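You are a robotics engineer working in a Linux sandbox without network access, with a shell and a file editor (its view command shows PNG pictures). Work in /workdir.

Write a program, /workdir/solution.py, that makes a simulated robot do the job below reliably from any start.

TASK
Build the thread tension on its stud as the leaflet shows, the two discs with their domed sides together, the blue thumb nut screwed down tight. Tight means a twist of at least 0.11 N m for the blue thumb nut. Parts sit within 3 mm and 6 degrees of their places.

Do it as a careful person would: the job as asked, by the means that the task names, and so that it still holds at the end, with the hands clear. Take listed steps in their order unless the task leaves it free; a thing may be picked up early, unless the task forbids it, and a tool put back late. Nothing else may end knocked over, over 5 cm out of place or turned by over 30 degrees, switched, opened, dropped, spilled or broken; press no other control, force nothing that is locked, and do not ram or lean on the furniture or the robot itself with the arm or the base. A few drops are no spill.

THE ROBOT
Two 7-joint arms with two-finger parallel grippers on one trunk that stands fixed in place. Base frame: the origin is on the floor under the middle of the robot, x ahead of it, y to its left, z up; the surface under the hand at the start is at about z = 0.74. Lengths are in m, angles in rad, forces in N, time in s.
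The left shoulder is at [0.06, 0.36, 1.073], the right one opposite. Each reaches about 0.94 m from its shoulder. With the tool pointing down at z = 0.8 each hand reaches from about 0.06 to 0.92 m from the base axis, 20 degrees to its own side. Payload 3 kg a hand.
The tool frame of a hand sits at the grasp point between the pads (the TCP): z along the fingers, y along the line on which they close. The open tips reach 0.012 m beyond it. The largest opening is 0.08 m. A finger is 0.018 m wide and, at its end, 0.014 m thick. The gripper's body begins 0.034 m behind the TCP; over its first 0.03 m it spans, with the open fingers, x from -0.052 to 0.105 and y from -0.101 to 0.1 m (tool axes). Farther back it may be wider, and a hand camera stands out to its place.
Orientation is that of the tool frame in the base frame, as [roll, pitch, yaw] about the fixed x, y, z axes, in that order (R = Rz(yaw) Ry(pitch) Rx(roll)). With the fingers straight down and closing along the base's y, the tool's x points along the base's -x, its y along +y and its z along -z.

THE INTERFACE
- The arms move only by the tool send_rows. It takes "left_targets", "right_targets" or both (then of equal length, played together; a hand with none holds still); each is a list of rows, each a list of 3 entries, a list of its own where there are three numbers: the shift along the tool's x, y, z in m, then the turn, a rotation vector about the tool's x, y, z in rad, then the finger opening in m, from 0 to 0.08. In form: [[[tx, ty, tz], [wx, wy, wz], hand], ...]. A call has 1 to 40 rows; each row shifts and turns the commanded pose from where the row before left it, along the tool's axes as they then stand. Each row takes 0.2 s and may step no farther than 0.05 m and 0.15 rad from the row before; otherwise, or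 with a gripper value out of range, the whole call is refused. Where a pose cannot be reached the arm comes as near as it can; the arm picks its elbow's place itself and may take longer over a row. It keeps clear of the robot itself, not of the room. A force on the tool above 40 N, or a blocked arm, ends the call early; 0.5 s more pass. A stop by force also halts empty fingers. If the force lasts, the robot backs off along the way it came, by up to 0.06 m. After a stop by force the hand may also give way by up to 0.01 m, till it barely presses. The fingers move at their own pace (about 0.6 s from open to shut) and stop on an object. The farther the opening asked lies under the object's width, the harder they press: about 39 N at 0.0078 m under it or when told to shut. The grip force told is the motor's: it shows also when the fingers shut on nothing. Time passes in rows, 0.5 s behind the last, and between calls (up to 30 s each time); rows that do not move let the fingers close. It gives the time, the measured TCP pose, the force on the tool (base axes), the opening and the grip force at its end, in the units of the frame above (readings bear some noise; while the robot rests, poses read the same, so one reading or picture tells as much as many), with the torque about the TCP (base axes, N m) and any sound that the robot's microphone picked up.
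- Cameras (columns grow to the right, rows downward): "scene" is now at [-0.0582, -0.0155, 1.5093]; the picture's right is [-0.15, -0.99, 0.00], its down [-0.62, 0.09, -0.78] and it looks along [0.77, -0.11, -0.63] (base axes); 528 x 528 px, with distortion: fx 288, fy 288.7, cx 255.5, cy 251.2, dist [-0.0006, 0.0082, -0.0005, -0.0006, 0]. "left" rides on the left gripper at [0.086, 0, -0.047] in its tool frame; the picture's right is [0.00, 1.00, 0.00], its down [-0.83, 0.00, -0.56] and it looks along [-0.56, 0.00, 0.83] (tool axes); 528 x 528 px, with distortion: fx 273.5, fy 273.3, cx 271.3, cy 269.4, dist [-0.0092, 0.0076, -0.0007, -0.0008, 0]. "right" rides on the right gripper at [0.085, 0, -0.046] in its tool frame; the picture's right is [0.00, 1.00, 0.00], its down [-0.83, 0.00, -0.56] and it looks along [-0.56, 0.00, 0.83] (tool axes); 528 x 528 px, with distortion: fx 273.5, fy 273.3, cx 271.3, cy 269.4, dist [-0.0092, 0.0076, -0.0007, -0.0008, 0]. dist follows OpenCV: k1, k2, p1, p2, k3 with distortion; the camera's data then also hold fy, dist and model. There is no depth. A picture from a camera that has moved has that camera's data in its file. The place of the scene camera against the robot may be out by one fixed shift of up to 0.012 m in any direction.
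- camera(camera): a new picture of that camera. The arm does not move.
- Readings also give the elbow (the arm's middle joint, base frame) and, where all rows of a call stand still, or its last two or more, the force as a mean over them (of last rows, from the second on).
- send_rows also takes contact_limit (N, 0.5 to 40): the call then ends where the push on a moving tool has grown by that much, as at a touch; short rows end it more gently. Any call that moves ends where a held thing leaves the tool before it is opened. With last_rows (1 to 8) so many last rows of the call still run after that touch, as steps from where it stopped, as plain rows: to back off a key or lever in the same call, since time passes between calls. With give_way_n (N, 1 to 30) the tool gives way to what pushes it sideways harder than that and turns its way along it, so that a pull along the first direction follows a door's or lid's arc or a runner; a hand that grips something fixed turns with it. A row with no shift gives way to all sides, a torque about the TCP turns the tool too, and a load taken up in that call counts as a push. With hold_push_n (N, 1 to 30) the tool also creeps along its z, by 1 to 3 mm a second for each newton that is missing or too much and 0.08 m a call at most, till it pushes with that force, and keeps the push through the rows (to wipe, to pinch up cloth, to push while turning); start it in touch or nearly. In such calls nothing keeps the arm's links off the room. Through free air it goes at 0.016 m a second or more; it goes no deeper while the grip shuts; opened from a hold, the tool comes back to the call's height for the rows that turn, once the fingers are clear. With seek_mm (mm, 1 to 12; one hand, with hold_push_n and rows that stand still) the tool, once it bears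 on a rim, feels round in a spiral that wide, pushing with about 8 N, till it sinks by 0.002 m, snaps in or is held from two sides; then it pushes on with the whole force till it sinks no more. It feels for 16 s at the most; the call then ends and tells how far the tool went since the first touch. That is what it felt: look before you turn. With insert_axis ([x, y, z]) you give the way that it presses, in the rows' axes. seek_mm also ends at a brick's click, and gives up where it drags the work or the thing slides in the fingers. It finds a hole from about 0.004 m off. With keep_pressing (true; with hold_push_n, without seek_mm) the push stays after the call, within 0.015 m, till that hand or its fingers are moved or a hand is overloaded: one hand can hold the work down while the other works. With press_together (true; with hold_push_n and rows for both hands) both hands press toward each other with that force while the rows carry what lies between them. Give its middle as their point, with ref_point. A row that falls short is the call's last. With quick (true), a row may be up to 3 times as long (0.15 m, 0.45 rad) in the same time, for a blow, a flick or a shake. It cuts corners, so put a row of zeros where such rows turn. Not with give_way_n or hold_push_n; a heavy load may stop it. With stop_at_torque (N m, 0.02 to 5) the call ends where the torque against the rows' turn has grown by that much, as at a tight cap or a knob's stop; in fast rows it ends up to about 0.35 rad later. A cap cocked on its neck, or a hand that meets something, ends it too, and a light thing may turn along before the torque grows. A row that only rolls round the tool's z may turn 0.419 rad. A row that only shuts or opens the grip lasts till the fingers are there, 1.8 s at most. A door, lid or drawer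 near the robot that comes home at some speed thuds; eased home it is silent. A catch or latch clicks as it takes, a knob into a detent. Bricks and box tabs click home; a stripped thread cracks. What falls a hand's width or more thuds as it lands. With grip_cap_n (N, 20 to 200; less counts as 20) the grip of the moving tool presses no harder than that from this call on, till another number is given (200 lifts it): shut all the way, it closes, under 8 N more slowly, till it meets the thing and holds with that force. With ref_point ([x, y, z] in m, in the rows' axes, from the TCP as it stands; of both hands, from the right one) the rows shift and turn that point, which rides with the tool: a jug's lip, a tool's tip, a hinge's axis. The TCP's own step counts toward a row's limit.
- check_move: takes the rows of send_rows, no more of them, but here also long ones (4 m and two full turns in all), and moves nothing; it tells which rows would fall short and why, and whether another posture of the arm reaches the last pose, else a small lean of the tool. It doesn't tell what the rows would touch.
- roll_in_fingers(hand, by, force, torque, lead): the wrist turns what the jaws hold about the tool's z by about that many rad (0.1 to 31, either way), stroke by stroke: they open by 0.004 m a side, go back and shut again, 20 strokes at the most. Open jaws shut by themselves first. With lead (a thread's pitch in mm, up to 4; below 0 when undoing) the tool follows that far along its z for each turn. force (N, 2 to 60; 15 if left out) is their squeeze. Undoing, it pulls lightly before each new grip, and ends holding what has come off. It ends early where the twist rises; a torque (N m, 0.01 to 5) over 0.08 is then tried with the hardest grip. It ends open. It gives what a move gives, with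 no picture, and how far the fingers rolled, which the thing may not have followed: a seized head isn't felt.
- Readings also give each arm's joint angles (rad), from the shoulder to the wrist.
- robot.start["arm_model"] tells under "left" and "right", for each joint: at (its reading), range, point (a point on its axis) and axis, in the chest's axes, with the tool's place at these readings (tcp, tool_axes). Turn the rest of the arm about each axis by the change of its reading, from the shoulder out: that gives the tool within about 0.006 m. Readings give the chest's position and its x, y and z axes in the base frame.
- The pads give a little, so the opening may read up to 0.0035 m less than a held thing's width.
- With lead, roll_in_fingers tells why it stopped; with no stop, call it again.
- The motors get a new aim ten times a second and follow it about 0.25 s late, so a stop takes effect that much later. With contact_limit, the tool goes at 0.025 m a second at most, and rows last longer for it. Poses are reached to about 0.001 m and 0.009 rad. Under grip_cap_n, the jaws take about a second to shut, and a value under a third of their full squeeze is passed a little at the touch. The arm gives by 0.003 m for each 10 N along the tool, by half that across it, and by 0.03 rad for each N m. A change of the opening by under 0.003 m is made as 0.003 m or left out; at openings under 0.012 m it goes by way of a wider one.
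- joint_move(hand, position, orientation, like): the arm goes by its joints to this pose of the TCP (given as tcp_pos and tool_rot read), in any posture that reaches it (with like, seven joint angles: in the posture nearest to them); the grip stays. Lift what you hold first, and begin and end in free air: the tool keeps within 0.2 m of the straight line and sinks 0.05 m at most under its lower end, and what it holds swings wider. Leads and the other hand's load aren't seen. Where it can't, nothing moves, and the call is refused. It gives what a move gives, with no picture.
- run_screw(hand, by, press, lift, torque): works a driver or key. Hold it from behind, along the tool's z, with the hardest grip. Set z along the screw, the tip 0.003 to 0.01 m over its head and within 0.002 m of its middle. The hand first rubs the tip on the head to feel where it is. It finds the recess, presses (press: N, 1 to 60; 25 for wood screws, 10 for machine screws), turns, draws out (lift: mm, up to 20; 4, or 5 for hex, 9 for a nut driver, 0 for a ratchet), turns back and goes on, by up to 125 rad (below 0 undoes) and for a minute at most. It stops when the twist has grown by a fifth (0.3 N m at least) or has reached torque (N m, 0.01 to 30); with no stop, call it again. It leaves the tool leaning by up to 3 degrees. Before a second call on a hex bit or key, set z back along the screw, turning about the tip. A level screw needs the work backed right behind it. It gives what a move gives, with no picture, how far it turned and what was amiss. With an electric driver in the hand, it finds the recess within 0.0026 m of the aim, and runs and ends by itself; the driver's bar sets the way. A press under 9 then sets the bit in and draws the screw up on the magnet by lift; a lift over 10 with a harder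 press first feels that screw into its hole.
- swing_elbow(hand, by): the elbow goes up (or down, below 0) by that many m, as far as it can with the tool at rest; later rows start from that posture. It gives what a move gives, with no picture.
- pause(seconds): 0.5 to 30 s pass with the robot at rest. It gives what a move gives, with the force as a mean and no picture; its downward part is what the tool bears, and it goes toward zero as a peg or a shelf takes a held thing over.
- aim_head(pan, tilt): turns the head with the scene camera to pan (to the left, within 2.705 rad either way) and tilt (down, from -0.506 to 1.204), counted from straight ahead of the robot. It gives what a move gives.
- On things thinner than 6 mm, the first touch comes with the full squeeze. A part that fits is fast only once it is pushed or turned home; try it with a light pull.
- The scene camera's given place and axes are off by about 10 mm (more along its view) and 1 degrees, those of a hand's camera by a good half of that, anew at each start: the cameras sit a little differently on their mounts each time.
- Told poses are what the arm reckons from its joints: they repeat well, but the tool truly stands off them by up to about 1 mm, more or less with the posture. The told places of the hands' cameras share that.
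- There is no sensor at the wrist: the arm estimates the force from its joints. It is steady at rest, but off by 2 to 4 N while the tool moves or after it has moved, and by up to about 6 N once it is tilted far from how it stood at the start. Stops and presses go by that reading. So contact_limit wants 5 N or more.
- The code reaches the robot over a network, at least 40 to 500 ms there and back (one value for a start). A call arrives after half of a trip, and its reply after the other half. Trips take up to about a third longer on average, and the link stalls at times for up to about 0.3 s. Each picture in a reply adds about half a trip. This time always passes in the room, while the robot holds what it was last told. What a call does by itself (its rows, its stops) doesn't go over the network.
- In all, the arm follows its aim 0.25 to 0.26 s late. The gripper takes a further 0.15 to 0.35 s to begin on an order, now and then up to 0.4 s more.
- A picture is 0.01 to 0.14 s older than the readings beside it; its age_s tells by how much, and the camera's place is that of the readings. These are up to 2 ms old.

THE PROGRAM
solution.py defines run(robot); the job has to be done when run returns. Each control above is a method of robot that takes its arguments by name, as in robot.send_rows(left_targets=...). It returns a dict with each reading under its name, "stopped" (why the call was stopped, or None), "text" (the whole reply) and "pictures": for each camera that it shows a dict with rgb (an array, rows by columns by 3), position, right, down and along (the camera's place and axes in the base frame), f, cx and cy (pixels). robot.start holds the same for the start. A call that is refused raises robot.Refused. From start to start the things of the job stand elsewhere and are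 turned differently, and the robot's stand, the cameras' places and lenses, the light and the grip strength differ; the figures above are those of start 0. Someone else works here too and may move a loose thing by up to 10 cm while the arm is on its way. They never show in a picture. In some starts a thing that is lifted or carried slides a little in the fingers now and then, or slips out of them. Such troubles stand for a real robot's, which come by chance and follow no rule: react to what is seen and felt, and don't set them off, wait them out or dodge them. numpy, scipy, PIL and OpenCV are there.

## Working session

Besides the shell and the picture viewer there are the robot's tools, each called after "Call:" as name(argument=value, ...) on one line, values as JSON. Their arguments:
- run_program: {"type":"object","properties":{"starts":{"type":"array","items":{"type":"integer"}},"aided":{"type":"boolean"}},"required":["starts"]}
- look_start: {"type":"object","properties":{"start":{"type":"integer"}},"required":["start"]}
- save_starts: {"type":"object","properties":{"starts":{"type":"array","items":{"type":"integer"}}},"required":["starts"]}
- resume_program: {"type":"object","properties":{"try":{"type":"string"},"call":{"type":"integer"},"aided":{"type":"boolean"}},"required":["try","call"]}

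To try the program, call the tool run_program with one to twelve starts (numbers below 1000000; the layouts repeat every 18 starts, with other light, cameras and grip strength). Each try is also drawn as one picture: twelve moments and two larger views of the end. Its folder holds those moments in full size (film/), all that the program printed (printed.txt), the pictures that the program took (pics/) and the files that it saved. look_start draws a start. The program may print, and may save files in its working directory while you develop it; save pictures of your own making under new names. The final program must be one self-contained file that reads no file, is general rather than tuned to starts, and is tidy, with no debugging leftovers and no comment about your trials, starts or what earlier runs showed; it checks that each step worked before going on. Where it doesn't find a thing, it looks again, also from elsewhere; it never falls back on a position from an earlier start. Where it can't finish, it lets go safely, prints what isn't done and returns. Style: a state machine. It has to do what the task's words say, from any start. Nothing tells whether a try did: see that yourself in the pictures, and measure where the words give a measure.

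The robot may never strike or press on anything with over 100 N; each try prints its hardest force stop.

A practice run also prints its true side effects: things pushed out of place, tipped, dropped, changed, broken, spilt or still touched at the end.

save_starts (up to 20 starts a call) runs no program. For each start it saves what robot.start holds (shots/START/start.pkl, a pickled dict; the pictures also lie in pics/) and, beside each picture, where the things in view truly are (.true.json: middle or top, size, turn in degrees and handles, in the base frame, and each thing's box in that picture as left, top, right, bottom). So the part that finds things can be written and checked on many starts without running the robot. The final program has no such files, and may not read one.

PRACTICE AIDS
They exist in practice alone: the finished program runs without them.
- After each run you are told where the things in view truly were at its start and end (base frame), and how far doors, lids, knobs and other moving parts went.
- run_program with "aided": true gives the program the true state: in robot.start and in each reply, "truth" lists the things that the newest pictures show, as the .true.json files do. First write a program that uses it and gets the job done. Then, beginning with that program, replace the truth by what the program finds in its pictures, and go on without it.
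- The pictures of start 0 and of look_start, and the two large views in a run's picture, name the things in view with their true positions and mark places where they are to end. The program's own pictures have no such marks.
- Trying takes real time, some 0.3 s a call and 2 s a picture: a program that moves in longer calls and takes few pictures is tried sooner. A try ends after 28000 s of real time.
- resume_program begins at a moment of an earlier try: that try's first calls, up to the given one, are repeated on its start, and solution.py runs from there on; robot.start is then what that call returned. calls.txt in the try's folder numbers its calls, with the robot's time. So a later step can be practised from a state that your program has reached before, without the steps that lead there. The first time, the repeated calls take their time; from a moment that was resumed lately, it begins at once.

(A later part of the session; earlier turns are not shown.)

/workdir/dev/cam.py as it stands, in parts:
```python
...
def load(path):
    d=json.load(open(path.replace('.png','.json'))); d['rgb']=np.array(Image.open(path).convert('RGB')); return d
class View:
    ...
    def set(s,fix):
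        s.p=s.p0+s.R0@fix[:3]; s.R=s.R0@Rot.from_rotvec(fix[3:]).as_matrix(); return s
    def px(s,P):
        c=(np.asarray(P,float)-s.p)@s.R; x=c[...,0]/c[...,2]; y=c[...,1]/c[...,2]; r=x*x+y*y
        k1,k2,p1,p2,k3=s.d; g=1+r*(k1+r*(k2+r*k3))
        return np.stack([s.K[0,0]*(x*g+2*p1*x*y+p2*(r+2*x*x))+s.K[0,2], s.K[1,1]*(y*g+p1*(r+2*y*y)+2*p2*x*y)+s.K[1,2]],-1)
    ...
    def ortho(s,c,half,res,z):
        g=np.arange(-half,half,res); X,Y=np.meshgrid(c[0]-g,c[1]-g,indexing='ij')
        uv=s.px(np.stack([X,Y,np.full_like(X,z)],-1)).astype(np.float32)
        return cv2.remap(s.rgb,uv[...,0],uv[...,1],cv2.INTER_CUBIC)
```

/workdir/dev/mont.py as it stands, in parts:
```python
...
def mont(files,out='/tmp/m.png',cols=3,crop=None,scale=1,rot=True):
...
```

View /tmp/a.png

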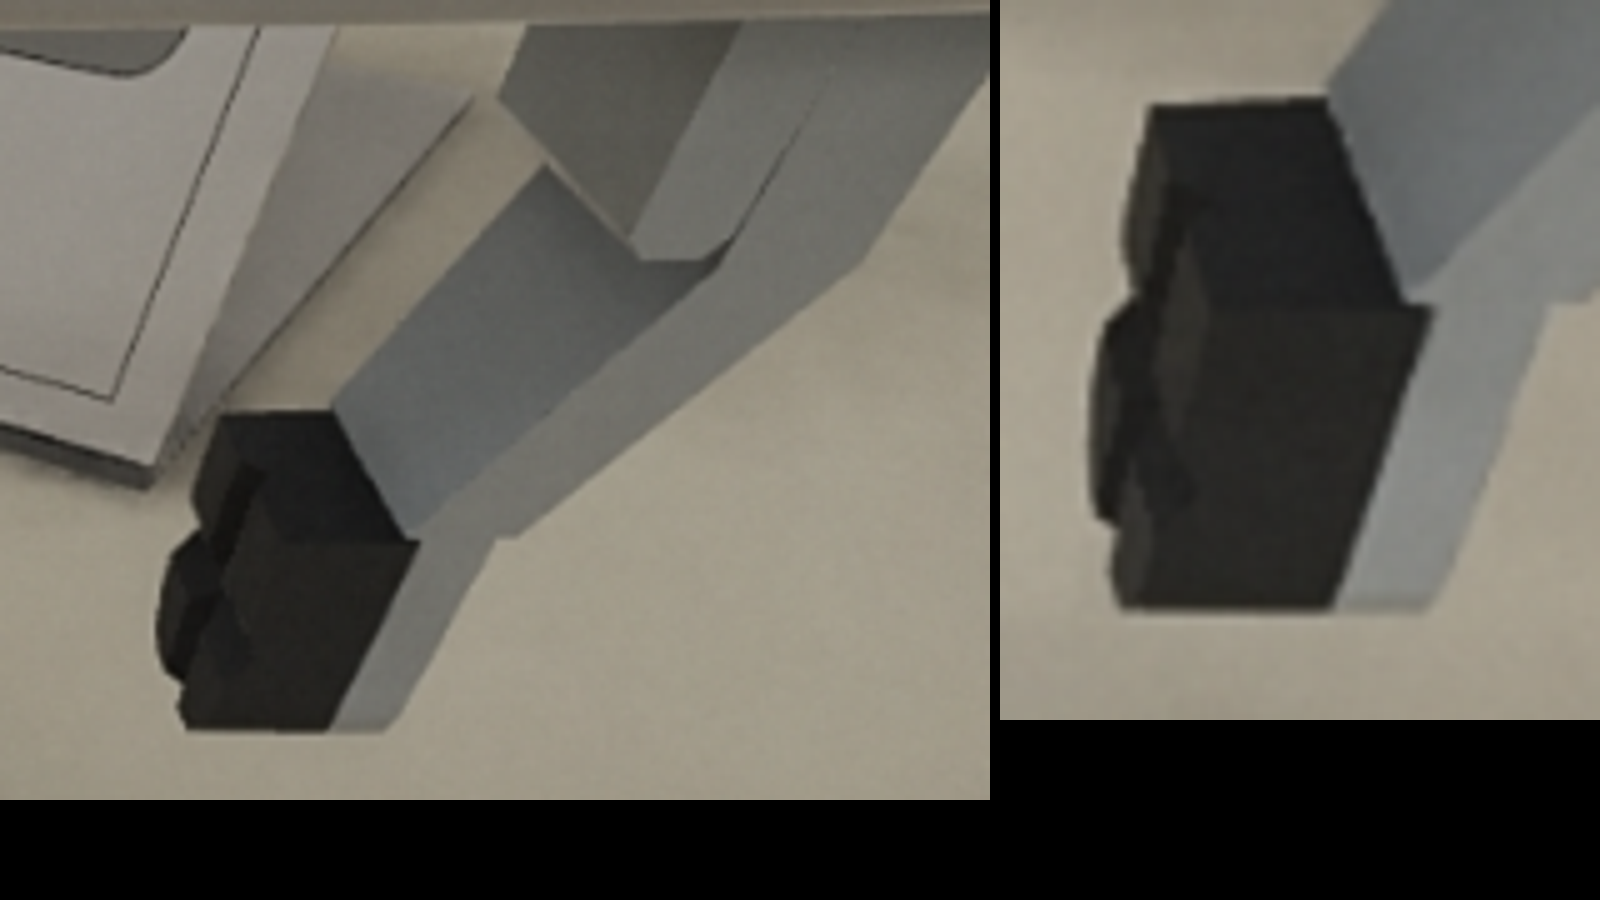

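```bash
cd /workdir/dev; cat > fit.py <<'EOF'
import numpy as np, cv2
from cam import *
def smooth(rgb): return cv2.GaussianBlur(rgb.astype(np.float32),(0,0),0.6)
def hull(uv,first=0):
    h=cv2.convexHull(uv.astype(np.float32),returnPoints=False).ravel()+first
    return np.c_[h,np.roll(h,-1)]
def loop(n,first=0):
    h=np.arange(n)+first; return np.c_[h,np.roll(h,-1)]
def samples(uv,seg,gap=1.5):
    L=np.linalg.norm(uv[seg[:,1]]-uv[seg[:,0]],axis=1); end=np.cumsum(L)
    s=np.arange(gap/2,end[-1],gap); k=np.searchsorted(end,s)
    return seg[k,0],seg[k,1],(1-(end[k]-s)/L[k])[:,None]
def edges(img,at,n,reach):
    t=np.arange(-reach-1,reach+1.01,0.5); tan=n[:,::-1]*[1,-1]
    g=0
    for side in(-1,0,1):
        q=(at[:,None]+side*tan[:,None]+t[:,None]*n[:,None]).astype(np.float32)
        g=g+cv2.remap(img,q[...,0],q[...,1],cv2.INTER_CUBIC,borderMode=cv2.BORDER_REPLICATE)/3
    g=np.linalg.norm(g[:,2:]-g[:,:-2],axis=2); t=t[1:-1]
    peak=(g[:,1:-1]>=g[:,:-2])&(g[:,1:-1]>g[:,2:])
    sc=peak*np.sqrt(g[:,1:-1])*np.exp(-0.5*(t[1:-1]/reach)**2)
    k=sc.argmax(1)+1; r=np.arange(len(k)); a,b,c=g[r,k-1],g[r,k],g[r,k+1]
    return t[k]+0.25*(a-c)/np.minimum(a-2*b+c,-1e-6), b*(sc.max(1)>0)
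def fit(terms,x0,sd,reaches=(5,3,2,1.5,1.5),x=None,draw=None):
    """terms: (img, pix(x), segs(uv), keep(at) or None)"""
    x0=np.array(x0,float); sd=np.array(sd,float); x=x0.copy() if x is None else x.copy()
    for reach in reaches:
        A,b,W,info=[],[],[],[]
        for img,pix,segs,keep in terms:
            uv=pix(x); i,j,t=samples(uv,segs(uv))
            at=uv[i]*(1-t)+uv[j]*t; ok=((at>4)&(at<523)).all(1)
            if keep: ok&=keep(at,x)
            i,j,t,at=i[ok],j[ok],t[ok],at[ok]
            if len(i)==0: info.append(None); continue
            d=uv[j]-uv[i]; n=d[:,::-1]*[1,-1]/np.linalg.norm(d,axis=1)[:,None]
            off,g=edges(img,at,n,reach)
            J=np.zeros((len(i),len(x)))
            for k in range(len(x)):
                e=np.zeros(len(x)); e[k]=1e-6; du=(pix(x+e)-uv)/1e-6
                J[:,k]=((du[i]*(1-t)+du[j]*t)*n).sum(1)
            A.append(J); b.append(off); W.append(np.clip((g-2)/8,0,1)); info.append((at,n,off,g))
        A,b,W=np.vstack(A),np.concatenate(b),np.concatenate(W)
        dx=np.zeros(len(x))
        for it in range(6):
            w=W/(1+((b-A@dx)/(reach/4))**2)**(1 if it<3 else 2)/0.7**2
            H=A.T@(A*w[:,None])+np.diag(sd**-2.)
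            dx=np.linalg.solve(H,A.T@(w*b)+(x0-x)/sd**2)
        x=x+dx
    return x,np.sqrt(np.diag(np.linalg.inv(H))),info
def show(rgb,infos,scale=4,pad=12,rot=True,size=None):
    infos=[i for i in infos if i is not None]
    P=np.vstack([i[0] for i in infos]); lo=np.maximum(P.min(0)-pad,0).astype(int); hi=np.minimum(P.max(0)+pad,528).astype(int)
    if size: scale=size/max(hi-lo)
    im=cv2.resize(rgb[lo[1]:hi[1],lo[0]:hi[0]],None,fx=scale,fy=scale,interpolation=cv2.INTER_CUBIC)
    for at,n,off,g in infos:
        for p,o,s in zip(at,off,g):
            q=((p-lo+0.5)*scale-0.5).round().astype(int)
            cv2.circle(im,tuple(map(int,q)),1,(0,255,0) if abs(o)<0.6 and s>4 else (255,0,255),-1)
    if rot: im=im[::-1,::-1]
    if size:
        o=np.zeros((size+2,size+2,3),np.uint8); o[:im.shape[0],:im.shape[1]]=im; return o
    return np.ascontiguousarray(im)
ANG=np.linspace(0,2*np.pi,48,endpoint=False)
def rings(prof): return np.vstack([np.c_[r*np.cos(ANG),r*np.sin(ANG),np.full(48,z)] for r,z in prof])
def rrect(a,b,r,z):
    q=np.linspace(0,np.pi/2,7); P=[]
    for k,(sx,sy) in enumerate([(1,1),(-1,1),(-1,-1),(1,-1)]):
        P.append(np.c_[sx*(a-r)+r*np.cos(q+k*np.pi/2),sy*(b-r)+r*np.sin(q+k*np.pi/2),np.full(7,z)])
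    return np.vstack(P)
def Rz(a): return Rot.from_euler('z',a).as_matrix()
def inside(poly,at,margin):
    poly=cv2.convexHull(poly.astype(np.float32))
    return np.array([cv2.pointPolygonTest(poly,(float(a),float(b)),True)>-margin for a,b in at])
EOF
cat > cal0.py <<'EOF'
from fit import *; from mont import *; import pickle
np.set_printoptions(precision=4,suppress=True,linewidth=150)
L3=pickle.load(open('../runs/003_start0/log.pkl','rb')); L4=pickle.load(open('../runs/004_start0/log.pkl','rb')); L9=pickle.load(open('../runs/009_start0/log.pkl','rb')); L7=pickle.load(open('../runs/007_start0/log.pkl','rb'))
pics=[L3[i][1]['pictures']['right'] for i in (0,2,3,4)]+[l[1]['pictures']['right'] for l in L4 if l[0]=='after' and 'right' in l[1]['pictures']][:1]+[l[2]['pictures']['right'] for l in L9]
nb=5
# x: fix6, px,py,pz,yaw, a,b,r,th, sr,sl,ch
x0=np.r_[np.load('fix0.npy'),.6690,-.1752,.778,-.2,.030,.048,.012,.006,.003,.0475,.0012,-.0175,.037,.004]
sd=np.r_[[.01]*3,[.02]*3,.01,.01,.0002,.1,.003,.003,.003,.003,.001,.003,.001,.003,.003,.001]
terms=[];own=[]
for k,p in enumerate(pics):
    v=View(p); img=smooth(v.rgb)
    def W(x,P,v=v): return v.set(x[:6]).px(P@Rz(x[9]).T+x[6:9])
    plate=lambda x,W=W: W(x,np.vstack([rrect(x[10],x[11],x[12],0),rrect(x[10],x[11],x[12],-x[13])]))
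    stud=lambda x,W=W: W(x,rings([(x[14],0.0),(x[14],x[15]-x[16]),(x[14]-x[16],x[15])]))
    scr=lambda x,W=W: W(x,np.vstack([rings([(x[19],0.0003)])+[x[17],s*x[18],0] for s in(1,-1)]))
    up=lambda at,x: at[:,1]<(350 if k>=nb else 528)
    terms+=[(img,plate,hull,(lambda at,x:at[:,1]<352) if k>=nb else None),(img,scr,lambda uv:np.vstack([loop(48),loop(48,48)]),(lambda at,x:at[:,1]<352) if k>=nb else None)]; own+=[k,k]
    if k<4: terms.append((img,stud,hull,None)); own.append(k)
x,s,info=fit(terms,x0,sd,(8,8,5,4,3,2,2,1.5,1.5))
print(x);print(s)
np.save('x0.npy',x)
mont([show(pics[k]['rgb'],[i for i,o in zip(info,own) if o==k],size=500,rot=False) for k in (1,2,3,5,6,8)],'/tmp/a.png',3)
EOF
python3 cal0.py
```

```text
[ 0.0032 -0.0036 -0.0164 -0.005   0.0061  0.0069  0.669  -0.1752  0.7782 -0.2006  0.0298  0.0477  0.012   0.0074  0.0029  0.0487  0.0011 -0.0169
  0.0369  0.0042]
[0.0001 0.0001 0.0001 0.0004 0.0005 0.0005 0.     0.     0.0001 0.0006 0.     0.     0.0001 0.0001 0.     0.0004 0.0005 0.     0.     0.    ]
```

View /tmp/a.png

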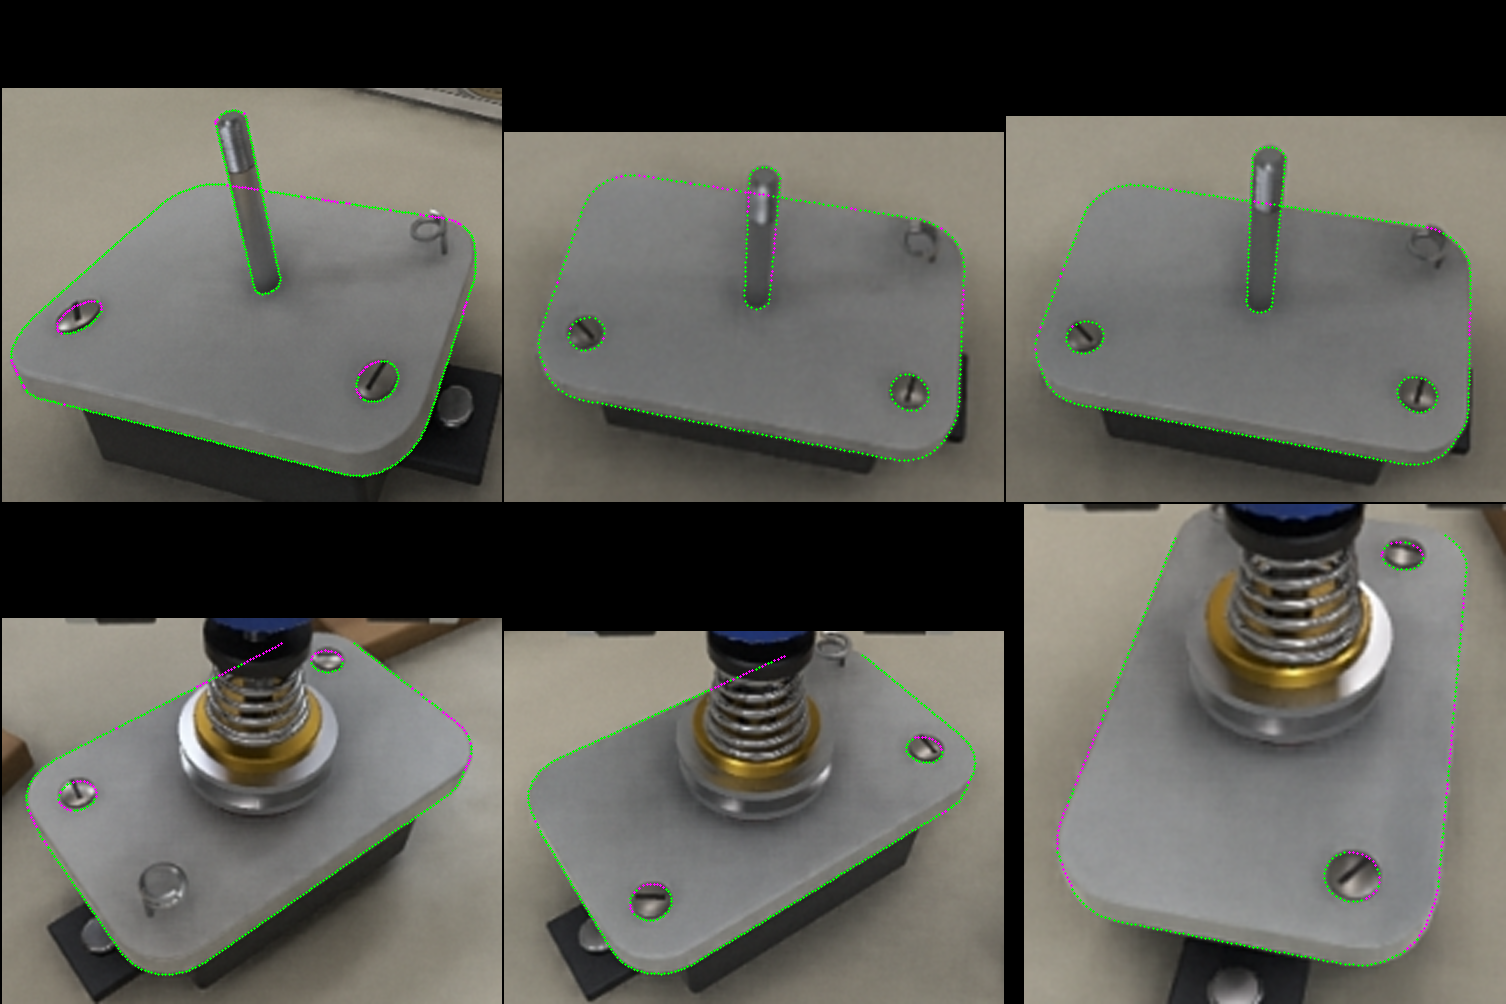

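```bash
cd /workdir/dev; cat > cal1.py <<'EOF'
from fit import *; from mont import *; import pickle
np.set_printoptions(precision=4,suppress=True,linewidth=150)
fix=np.load('x0.npy')[:6]
L3=pickle.load(open('../runs/003_start0/log.pkl','rb')); L7=pickle.load(open('../runs/007_start0/log.pkl','rb'))
items=[(l[1]['pictures']['right'],l[2]) for l in L3 if 'right' in l[1]['pictures']][3:8]+[(l[2]['pictures']['right'],l[3]) for l in L7 if l[0] in('table','after','hover')]
def pads(x,w):
    xp,zt,zb,ya,yb,yc,yd,xq,zq=x
    P=np.array([[-xq,.0025,zq],[-xq,ya,zq],[xp,yd,zt],[xp,yb,zt],[xp,yc,zb],[xp,.002,zb]])+[0,w/2,0]
    return np.vstack([P,P*[1,-1,1]])
seg=np.array([[0,1],[1,2],[3,4],[4,5]]); seg=np.vstack([seg,seg+6])
terms=[]
for k,(p,r) in enumerate(items):
    v=View(p,fix); Rt=Rot.from_euler('xyz',r['right_tool_rot']).as_matrix(); pt=np.array(r['right_tcp_pos']); w=r['right_width']
    if k<2: print('mount',Rt.T@(v.p0-pt),(Rt.T@v.R0).round(4).tolist(), 'true',Rt.T@(v.p-pt))
    terms.append((smooth(v.rgb),lambda x,v=v,Rt=Rt,pt=pt,w=w:v.px((pads(x[:9],w)+[0,x[9],0])@Rt.T+pt),lambda uv:seg,None))
x,s,info=fit(terms,[.009,-.008,.012,.009,.01,.009,.009,.009,-.008,0],[.003]*10,(8,8,5,4,3,2,2,1.5,1.5))
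print(x*1e3);print(s*1e3); print([r['right_width'] for p,r in items]); print([round(np.mean(abs(i[2])<.6),2) for i in info])
mont([show(items[k][0]['rgb'],[info[k]],size=760,rot=False)[:230] for k in (0,4,6,9)],'/tmp/a.png',2)
EOF
python3 cal1.py
```

```text
mount [ 0.0844  0.0005 -0.0455] [[-0.0015, -0.8263, -0.5633], [1.0, -0.0006, -0.0018], [0.0012, -0.5633, 0.8263]] true [ 0.0966  0.0037 -0.057 ]
mount [ 0.0846 -0.0001 -0.0458] [[-0.0006, -0.8281, -0.5605], [1.0, 0.0001, -0.0012], [0.0011, -0.5605, 0.8281]] true [ 0.0968  0.0031 -0.0573]
[ 7.8562 -6.2036 10.3543  7.8197  9.7705  9.7405  7.9552  7.0591 -6.3875 -0.1488]
[0.1257 0.1814 0.0991 0.1363 0.0569 0.056  0.1238 0.4486 0.2161 0.0126]
[0.08, 0.08, 0.08, 0.08, 0.08, 0.044, 0.044, 0.0368, 0.0396, 0.0352, 0.0332, 0.0364, 0.032, 0.0296, 0.0396, 0.0356]
[np.float64(0.7), np.float64(0.43), np.float64(0.49), np.float64(0.55), np.float64(0.61), np.float64(0.9), np.float64(0.51), np.float64(0.72), np.float64(0.49), np.float64(0.8), np.float64(0.47), np.float64(0.16), np.float64(0.9), np.float64(0.69), np.float64(0.87), np.float64(0.81)]
```

View /tmp/a.png

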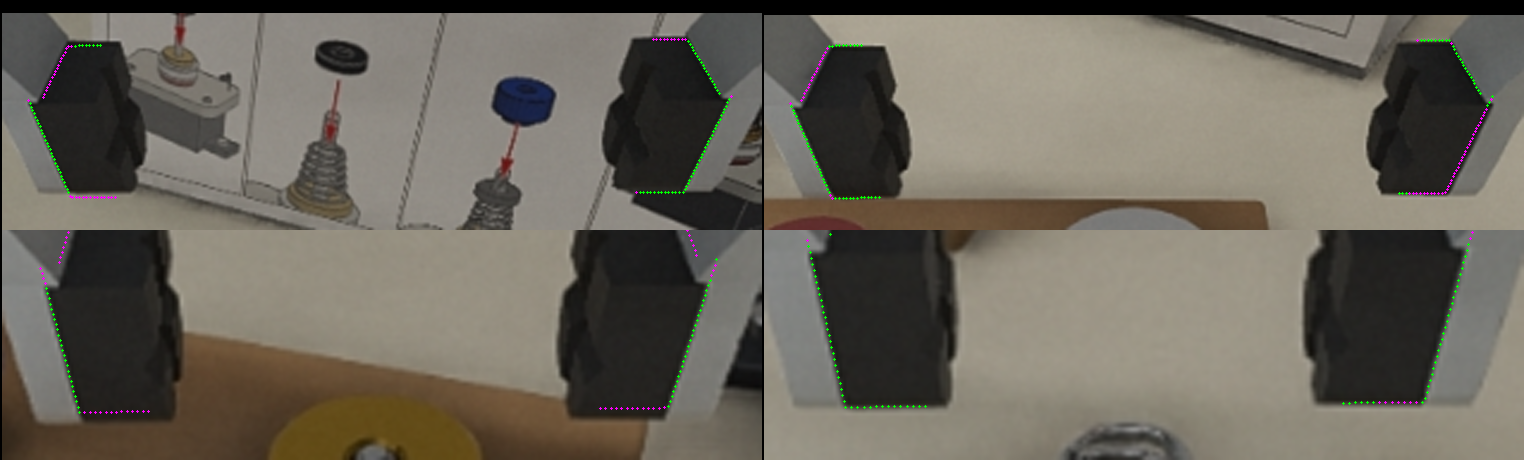

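```bash
cd /workdir/dev; python3 -c "
from cam import *; import pickle
np.set_printoptions(precision=4,suppress=True,linewidth=150)
for s in (0,1,2,3):
  d=pickle.load(open(f'../shots/{s}/start.pkl','rb'))
  for h in('left','right'):
    v=View(d['pictures'][h]); Rt=Rot.from_euler('xyz',d[h+'_tool_rot']).as_matrix(); print(s,h,Rt.T@(v.p0-d[h+'_tcp_pos']),Rot.from_matrix(Rt.T@v.R0).as_rotvec())
d=pickle.load(open(f'../shots/0/start.pkl','rb'));h='right'
v=View(d['pictures'][h]); Rt=Rot.from_euler('xyz',d[h+'_tool_rot']).as_matrix(); t=Rt.T@(v.p0-d[h+'_tcp_pos']); M=Rt.T@v.R0
L=pickle.load(open('../runs/003_start0/log.pkl','rb'))
for l in L[:9]:
    v=View(l[1]['pictures']['right']); R=v.R0@M.T; print(v.p0-R@t, l[2]['right_tcp_pos'], Rot.from_matrix(R).as_euler('xyz'), l[2]['right_tool_rot'])
L=pickle.load(open('../runs/004_start0/log.pkl','rb'))
for l in L[:8]:
    v=View(l[1]['pictures']['right']); R=v.R0@M.T; print(l[0],v.p0-R@t, l[2]['right_tcp_pos'])
"
```

```text
0 left [ 0.086  -0.0002 -0.0466] [-0.4655 -0.4666  1.521 ]
0 right [ 0.0847  0.0005 -0.0457] [-0.4648 -0.468   1.5207]
1 left [ 0.0863 -0.0009 -0.0463] [-0.4689 -0.4689  1.5219]
1 right [ 0.0854  0.0001 -0.0472] [-0.4682 -0.4676  1.5223]
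2 left [ 0.086  -0.0005 -0.0462] [-0.4693 -0.4699  1.5188]
2 right [ 0.0854  0.0001 -0.0468] [-0.4688 -0.4691  1.5203]
3 left [ 0.0863 -0.0008 -0.0464] [-0.4681 -0.4686  1.5202]
3 right [ 0.0857  0.0002 -0.0471] [-0.4675 -0.4684  1.5193]
[ 0.5502 -0.2202  0.9498] [0.5496, -0.2198, 0.95] [-3.1348  0.5989 -3.1387] [-3.133, 0.601, -3.14]
[ 0.6802 -0.2406  0.9896] [0.6802, -0.2401, 0.9895] [-3.1345  0.5985 -3.1382] [-3.135, 0.595, -3.14]
[ 0.681  -0.2403  0.8997] [0.6807, -0.2398, 0.9008] [-3.1346  0.5991 -3.1386] [-3.135, 0.6, -3.14]
[ 0.6705 -0.1704  0.8995] [0.6701, -0.1704, 0.8994] [ 3.1395  0.001  -3.1414] [3.14, -0.002, 3.142]
[ 0.6706 -0.1702  0.8691] [0.6705, -0.1697, 0.8691] [ 3.1394  0.0017 -3.1414] [3.14, 0.002, -3.142]
[ 0.5654 -0.235   0.7983] [0.5653, -0.2352, 0.7987] [ 3.14   -0.0024 -2.9421] [3.142, -0.002, -2.943]
[ 0.5777 -0.3005  0.7983] [0.5779, -0.3008, 0.7991] [ 3.1399 -0.0029 -2.9427] [3.14, -0.002, -2.943]
[ 0.5895 -0.3654  0.7989] [0.5894, -0.3649, 0.7993] [ 3.14   -0.0022 -2.9426] [3.14, -0.002, -2.943]
[ 0.5598 -0.365   0.809 ] [0.5593, -0.3651, 0.8092] [-3.1383  0.6007 -2.9424] [-3.138, 0.602, -2.944]
open [ 0.5766 -0.3002  0.771 ] [0.5764, -0.3001, 0.7713]
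shut [ 0.5767 -0.3001  0.7705] [0.5764, -0.3001, 0.7709]
up [ 0.5771 -0.3003  0.8595] [0.5768, -0.3002, 0.86]
over [ 0.6695 -0.1756  0.8411] [0.6693, -0.1753, 0.8413]
on [ 0.669  -0.1755  0.834 ] [0.6688, -0.1754, 0.8343]
on2 [ 0.6691 -0.1754  0.834 ] [0.6688, -0.1753, 0.8344]
free [ 0.6691 -0.1754  0.834 ] [0.6689, -0.1753, 0.8344]
after [ 0.6696 -0.1756  0.875 ] [0.6695, -0.1753, 0.8752]
```

```bash
cd /workdir/dev; python3 -c "
from cam import *; import pickle,glob
np.set_printoptions(precision=4,suppress=True,linewidth=150)
def m(p,r,h):
    v=View(p); Rt=Rot.from_euler('xyz',r[h+'_tool_rot']).as_matrix(); return np.r_[Rt.T@(v.p0-r[h+'_tcp_pos']),Rot.from_matrix(Rt.T@v.R0).as_rotvec()]
for h in('left','right'):
  A=[];B=[]
  for s in range(18):
    d=pickle.load(open(f'../shots/{s}/start.pkl','rb')); A.append(m(d['pictures'][h],d,h))
    am=d['arm_model'][h]; v=View(d['pictures'][h]); Rt=np.array(am['tool_axes']).T; B.append(np.r_[Rt.T@(v.p0-am['tcp']-np.array([0,0,1.073])),Rot.from_matrix(Rt.T@v.R0).as_rotvec()])
  print(h,np.mean(A,0),np.std(A,0)); print('  model',np.mean(B,0),np.std(B,0))
  for f in ['007_start0','009_start0','004_start0','005_start1','005_start5','005_start8','005_start10']:
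    L=pickle.load(open(f'../runs/{f}/log.pkl','rb')); A=[m(l[-2]['pictures'][h],l[-1],h) for l in L if h in l[-2]['pictures']]
    if A: print('  ',f,len(A),np.mean(A,0),np.std(A,0))
"
```

```text
left [ 0.0862 -0.0006 -0.0465 -0.4678 -0.4681  1.52  ] [0.0002 0.0002 0.0003 0.0011 0.0012 0.0011]
  model [ 0.0862 -0.0007 -0.0465 -0.4678 -0.4681  1.5199] [0.0003 0.0002 0.0002 0.001  0.0009 0.0012]
   004_start0 29 [ 0.0861 -0.0007 -0.0464 -0.4654 -0.4672  1.5201] [0.0002 0.0002 0.0002 0.0009 0.0009 0.0007]
   005_start1 2 [ 0.0862 -0.0008 -0.0465 -0.4667 -0.4687  1.5227] [0.0001 0.     0.     0.0007 0.0013 0.0003]
   005_start5 2 [ 0.0857 -0.0007 -0.0465 -0.4683 -0.4697  1.5204] [0.0006 0.0006 0.0002 0.     0.0037 0.0006]
   005_start8 2 [ 0.0859 -0.0007 -0.0462 -0.4677 -0.4691  1.5182] [0.     0.0003 0.0003 0.0001 0.0001 0.0003]
   005_start10 2 [ 0.0862 -0.0003 -0.0462 -0.4676 -0.4696  1.5202] [0.0001 0.     0.0003 0.0001 0.     0.0001]
right [ 0.0855  0.0003 -0.0469 -0.4675 -0.4682  1.52  ] [0.0003 0.0001 0.0003 0.0012 0.001  0.0012]
  model [ 0.0855  0.0002 -0.0469 -0.4679 -0.4681  1.52  ] [0.0002 0.0001 0.0003 0.001  0.0009 0.0012]
   007_start0 37 [ 0.0845  0.0002 -0.0454 -0.4652 -0.4672  1.5204] [0.0002 0.0002 0.0003 0.0007 0.0009 0.0009]
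   009_start0 11 [ 0.0845  0.0003 -0.0454 -0.4665 -0.4697  1.5199] [0.0002 0.0001 0.0001 0.0013 0.0011 0.0007]
   004_start0 24 [ 0.0846  0.0003 -0.0454 -0.4648 -0.468   1.5207] [0.0002 0.0001 0.0002 0.0007 0.0006 0.0002]
   005_start1 2 [ 0.0859  0.0001 -0.0471 -0.4684 -0.4676  1.5222] [0.     0.0002 0.0001 0.     0.     0.0001]
   005_start5 2 [ 0.0853  0.0004 -0.0467 -0.4695 -0.4685  1.5205] [0.0004 0.0003 0.0002 0.0003 0.0016 0.0011]
   005_start8 2 [ 0.0854  0.0003 -0.0466 -0.4669 -0.4691  1.5194] [0.0001 0.0003 0.0002 0.0002 0.0001 0.0007]
   005_start10 2 [ 0.0856  0.0002 -0.0469 -0.4673 -0.4663  1.5195] [0.0004 0.0003 0.0004 0.0017 0.0002 0.0004]
```

```bash
cd /workdir/dev
cat > cal1.py <<'EOF'
from fit import *; from mont import *; import pickle
np.set_printoptions(precision=4,suppress=True,linewidth=150)
fix=np.load('x0.npy')[:6]
L3=pickle.load(open('../runs/003_start0/log.pkl','rb')); L7=pickle.load(open('../runs/007_start0/log.pkl','rb'))
items=[(l[1]['pictures']['right'],l[2]) for l in L3 if 'right' in l[1]['pictures']][3:8]+[(l[2]['pictures']['right'],l[3]) for l in L7 if l[0] in('table','after','hover')]
t=np.array([.0845,.0002,-.0454]); M=Rot.from_rotvec([-.4659,-.4684,1.5202]).as_matrix()
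def toolof(v): R=v.R0@M.T; return R,v.p0-R@t
def pads(x,w):
    xp,zt,zb,ya,yb,yc,yd,xq,zq=x
    P=np.array([[-xq,.0025,zq],[-xq,ya,zq],[xp,yd,zt],[xp,yb,zt],[xp,yc,zb],[xp,.002,zb]])+[0,w/2,0]
    return np.vstack([P,P*[1,-1,1]])
seg=np.array([[0,1],[1,2],[3,4],[4,5]]); seg=np.vstack([seg,seg+6])
if __name__=='__main__':
  terms=[]
  for k,(p,r) in enumerate(items):
    v=View(p,fix); Rt,pt=toolof(v); w=r['right_width']
    terms.append((smooth(v.rgb),lambda x,v=v,Rt=Rt,pt=pt,w=w,k=k:v.px((pads(x[:9],w+x[11+k])@Rz(x[10]).T+[0,x[9],0])@Rt.T+pt),lambda uv:seg,None))
  x,s,info=fit(terms,[.009,-.008,.012,.009,.01,.009,.009,.009,-.008,0,0]+[0]*len(items),[.003]*10+[.01]+[1e-5]*5+[.0002]*(len(items)-5),(8,8,5,4,3,2,2,1.5,1.5))
  print(x*1e3);print(s[:11]*1e3); print([float(round(np.mean(abs(i[2])<.6),2)) for i in info])
  mont([show(items[k][0]['rgb'],[info[k]],size=760,rot=False)[:330] for k in (0,4,6,9)],'/tmp/a.png',2)
EOF
python3 cal1.py
cat > cal2.py <<'EOF'
from cal1 import *
L4=pickle.load(open('../runs/004_start0/log.pkl','rb'))
def P(L,tag,i): 
    l=[l for l in L if l[0]==tag and 'right' in l[-2]['pictures']][i]; return l[-2]['pictures']['right']
def P3(i): return L3[i][1]['pictures']['right']
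def R6(n): return load(f'../runs/006_start0/pics/{n}_right.png')
import glob
f6=sorted(glob.glob('../runs/006_start0/pics/*right.png'))[1:]
f6=[load(f) for f in f6]
sets={'felt':([P3(6),P3(0),f6[0],f6[1]],[.577,-.3],[.015,.004,.0004]),
 'disc2':([P3(7),P3(8),f6[18],f6[19]],[.589,-.365],[.017,.0044,.002]),
 'disc1':([f6[9],f6[10]],[.658,.07],[.017,.0044,.002]),
 'brass':([P(L7,'hover',0),P(L7,'open',0),P3(3),P3(4)],[.618,-.056],[.0135,.004,.0006]),
 'spring':([P(L7,'hover',1),P(L7,'open',1)],[.677,.133],[.0115,.018,.008]),
 'black':([P(L7,'hover',2),P(L7,'open',2),P3(5),P3(4)],[.565,-.235],[.01,.004,.0006]),
 'nut':([P(L7,'hover',3),P(L7,'open',3)],[.638,.007],[.012,.012,.0006])}
def prof(n,r,h,b,e):
    if n=='disc1': return [(r,0),(r,b),(.004,h)]
    if n=='disc2': return [(r,h),(r,h-b),(.004,0)]
    if n=='spring': return [(r-.0007,0),(r,.0008),(b,h-.0008),(b-.0007,h)]
    if n=='nut': return [(.007,0),(r-b,e),(r,e+b),(r,h-b),(r-b,h)]
    return [(r-b,0),(r,b),(r,h-b),(r-b,h)]
ims=[]
for n,(ps,c,sh) in sets.items():
    terms=[]
    for p in ps:
        v=View(p,fix); img=smooth(v.rgb)
        terms.append((img,lambda x,v=v:v.px(rings(prof(n,*x[3:7]))+x[:3]),hull,None))
        terms.append((img,lambda x,v=v:v.px(rings([(x[7],x[4]+x[8])])+x[:3]),lambda uv:loop(48),(lambda at,x:at[:,0]<0) if n=='spring' else None))
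    x,s,info=fit(terms,c+[.762]+sh+[.003,.004,0],[.003,.003,.001,.001,.001,.0005,.002,.001,.0005],(5,4,3,2,2,1.5,1.5))
    print(n,(x*1e3).round(2))
    ims+=[show(ps[k]['rgb'],info[2*k:2*k+2],size=300,rot=False) for k in (0,1)]
mont(ims,'/tmp/b.png',5)
EOF
python3 cal2.py
```

```text
[ 8.7912 -5.9844  9.4861  7.8978  9.4261  9.38    8.1089  7.6716 -6.2941 -0.2095  4.8002  0.0002  0.0001 -0.0001  0.     -0.0003  0.1213  0.1167
 -0.2022 -0.0213  0.1681  0.073  -0.1203 -0.1588 -0.0102 -0.0233  0.0825]
[0.1479 0.1344 0.1132 0.1057 0.078  0.0785 0.102  0.2931 0.1412 0.009  0.5054]
[0.91, 1.0, 0.99, 0.99, 0.99, 0.98, 0.99, 0.96, 0.99, 1.0, 0.95, 0.96, 1.0, 1.0, 1.0, 1.0]
felt [ 576.91 -300.    762.38   14.81    4.39    0.6     3.      2.44   -0.12]
disc2 [ 589.77 -364.85  762.1    17.07    4.5     2.25    3.      3.38   -0.57]
disc1 [657.47  69.64 762.31  16.98   4.     2.25   3.     3.32  -0.1 ]
brass [618.55 -56.41 762.44  13.45   3.63   0.12   3.     3.39  -0.3 ]
spring [678.22 132.36 762.17  11.26  17.32   7.59   3.     4.     0.  ]
black [ 565.2  -234.63  762.11   10.02    4.07    0.61    3.      2.56    0.01]
nut [638.29   6.53 761.94  11.89  11.95   0.54   2.94   3.17  -0.52]
```

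View /tmp/b.png

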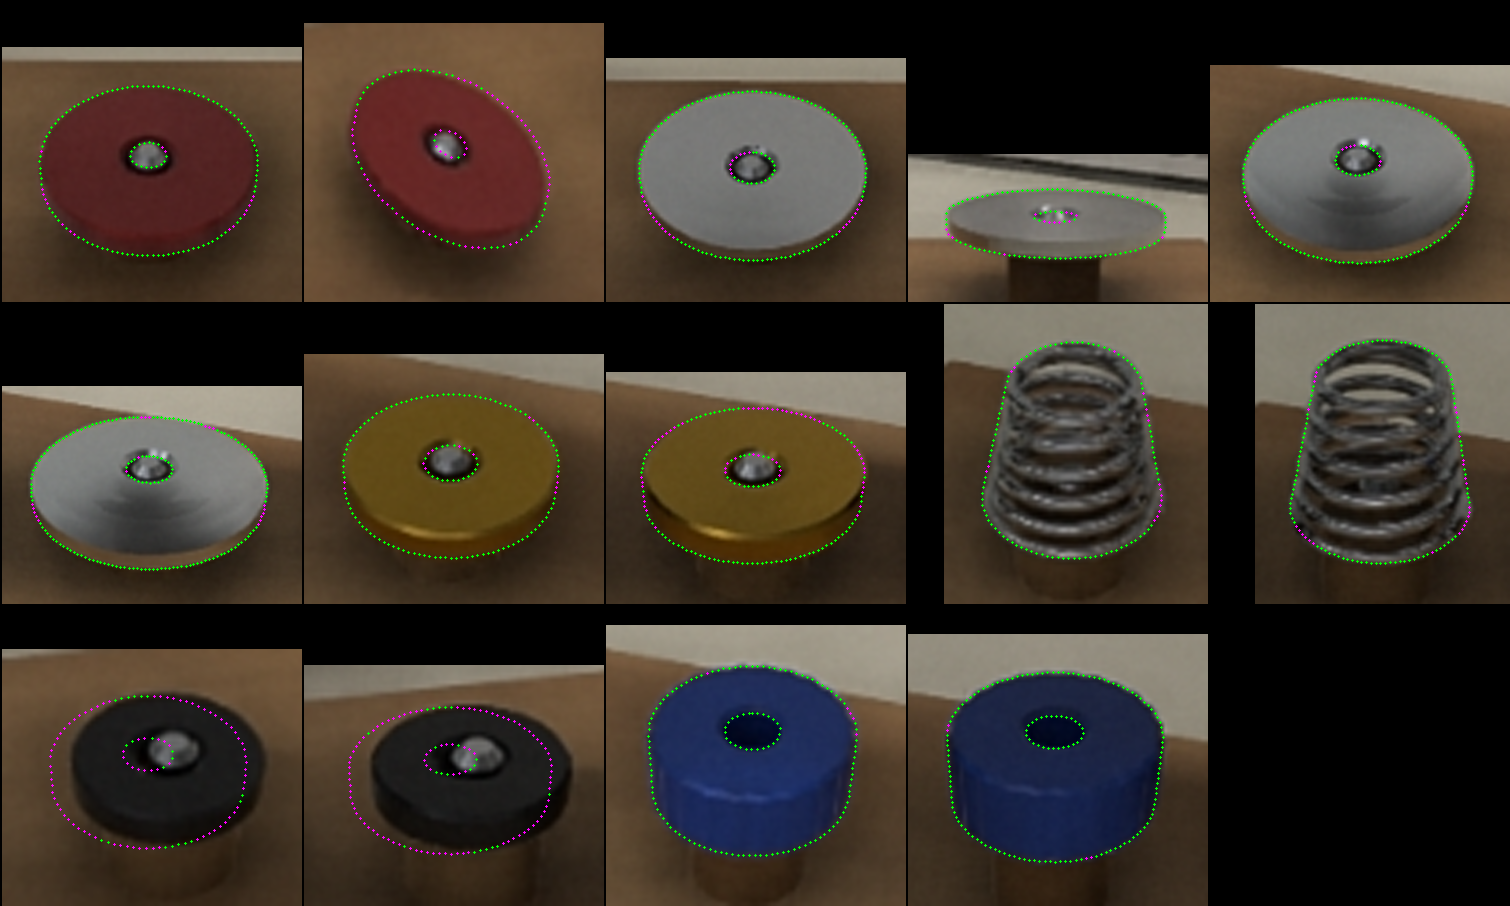

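```bash
cd /workdir/dev
python3 -c "
from cam import *; from mont import *; import pickle
ims=[];fe=[]
for s in range(18):
    d=pickle.load(open(f'../shots/{s}/start.pkl','rb'))
    h='left' if s%2 else 'right'
    v=View(d['pictures'][h]); o=v.ortho([0.7,d[h+'_tcp_pos'][1]*0.6],0.36,0.002,0.766)[80:330]
    ims.append(o)
    f=np.log(cv2.GaussianBlur(o.astype(np.float32),(0,0),0.8)+4); ok=o.sum(2)>0
    f=np.dstack([f.mean(2),f[...,0]-f[...,1],f[...,1]-f[...,2]]); m=np.median(f[ok],0); f-=m
    print(s,np.exp(m[0]).round(),m[1:].round(2),end='; ')
    fe.append(np.clip(np.dstack([128+f[...,1]*400,128+f[...,0]*60,128-f[...,2]*500]),0,255).astype(np.uint8))
mont(ims,'/tmp/a.png',5,rot=False,scale=0.9); mont(fe,'/tmp/b.png',5,rot=False,scale=0.9)
"
```

```text
0 136.0 [0.04 0.1 ]; 1 172.0 [0.04 0.09]; 2 157.0 [0.08 0.14]; 3 166.0 [0.12 0.14]; 4 161.0 [0.06 0.12]; 5 153.0 [0.09 0.16]; 6 163.0 [0.04 0.11]; 7 157.0 [0.07 0.14]; 8 143.0 [0.09 0.12]; 9 188.0 [0.06 0.12]; 10 150.0 [0.03 0.1 ]; 11 170.0 [0.03 0.08]; 12 162.0 [0.08 0.15]; 13 157.0 [0.06 0.14]; 14 183.0 [0.09 0.15]; 15 147.0 [0.06 0.06]; 16 172.0 [0.03 0.05]; 17 148.0 [0.1  0.16]; 
```

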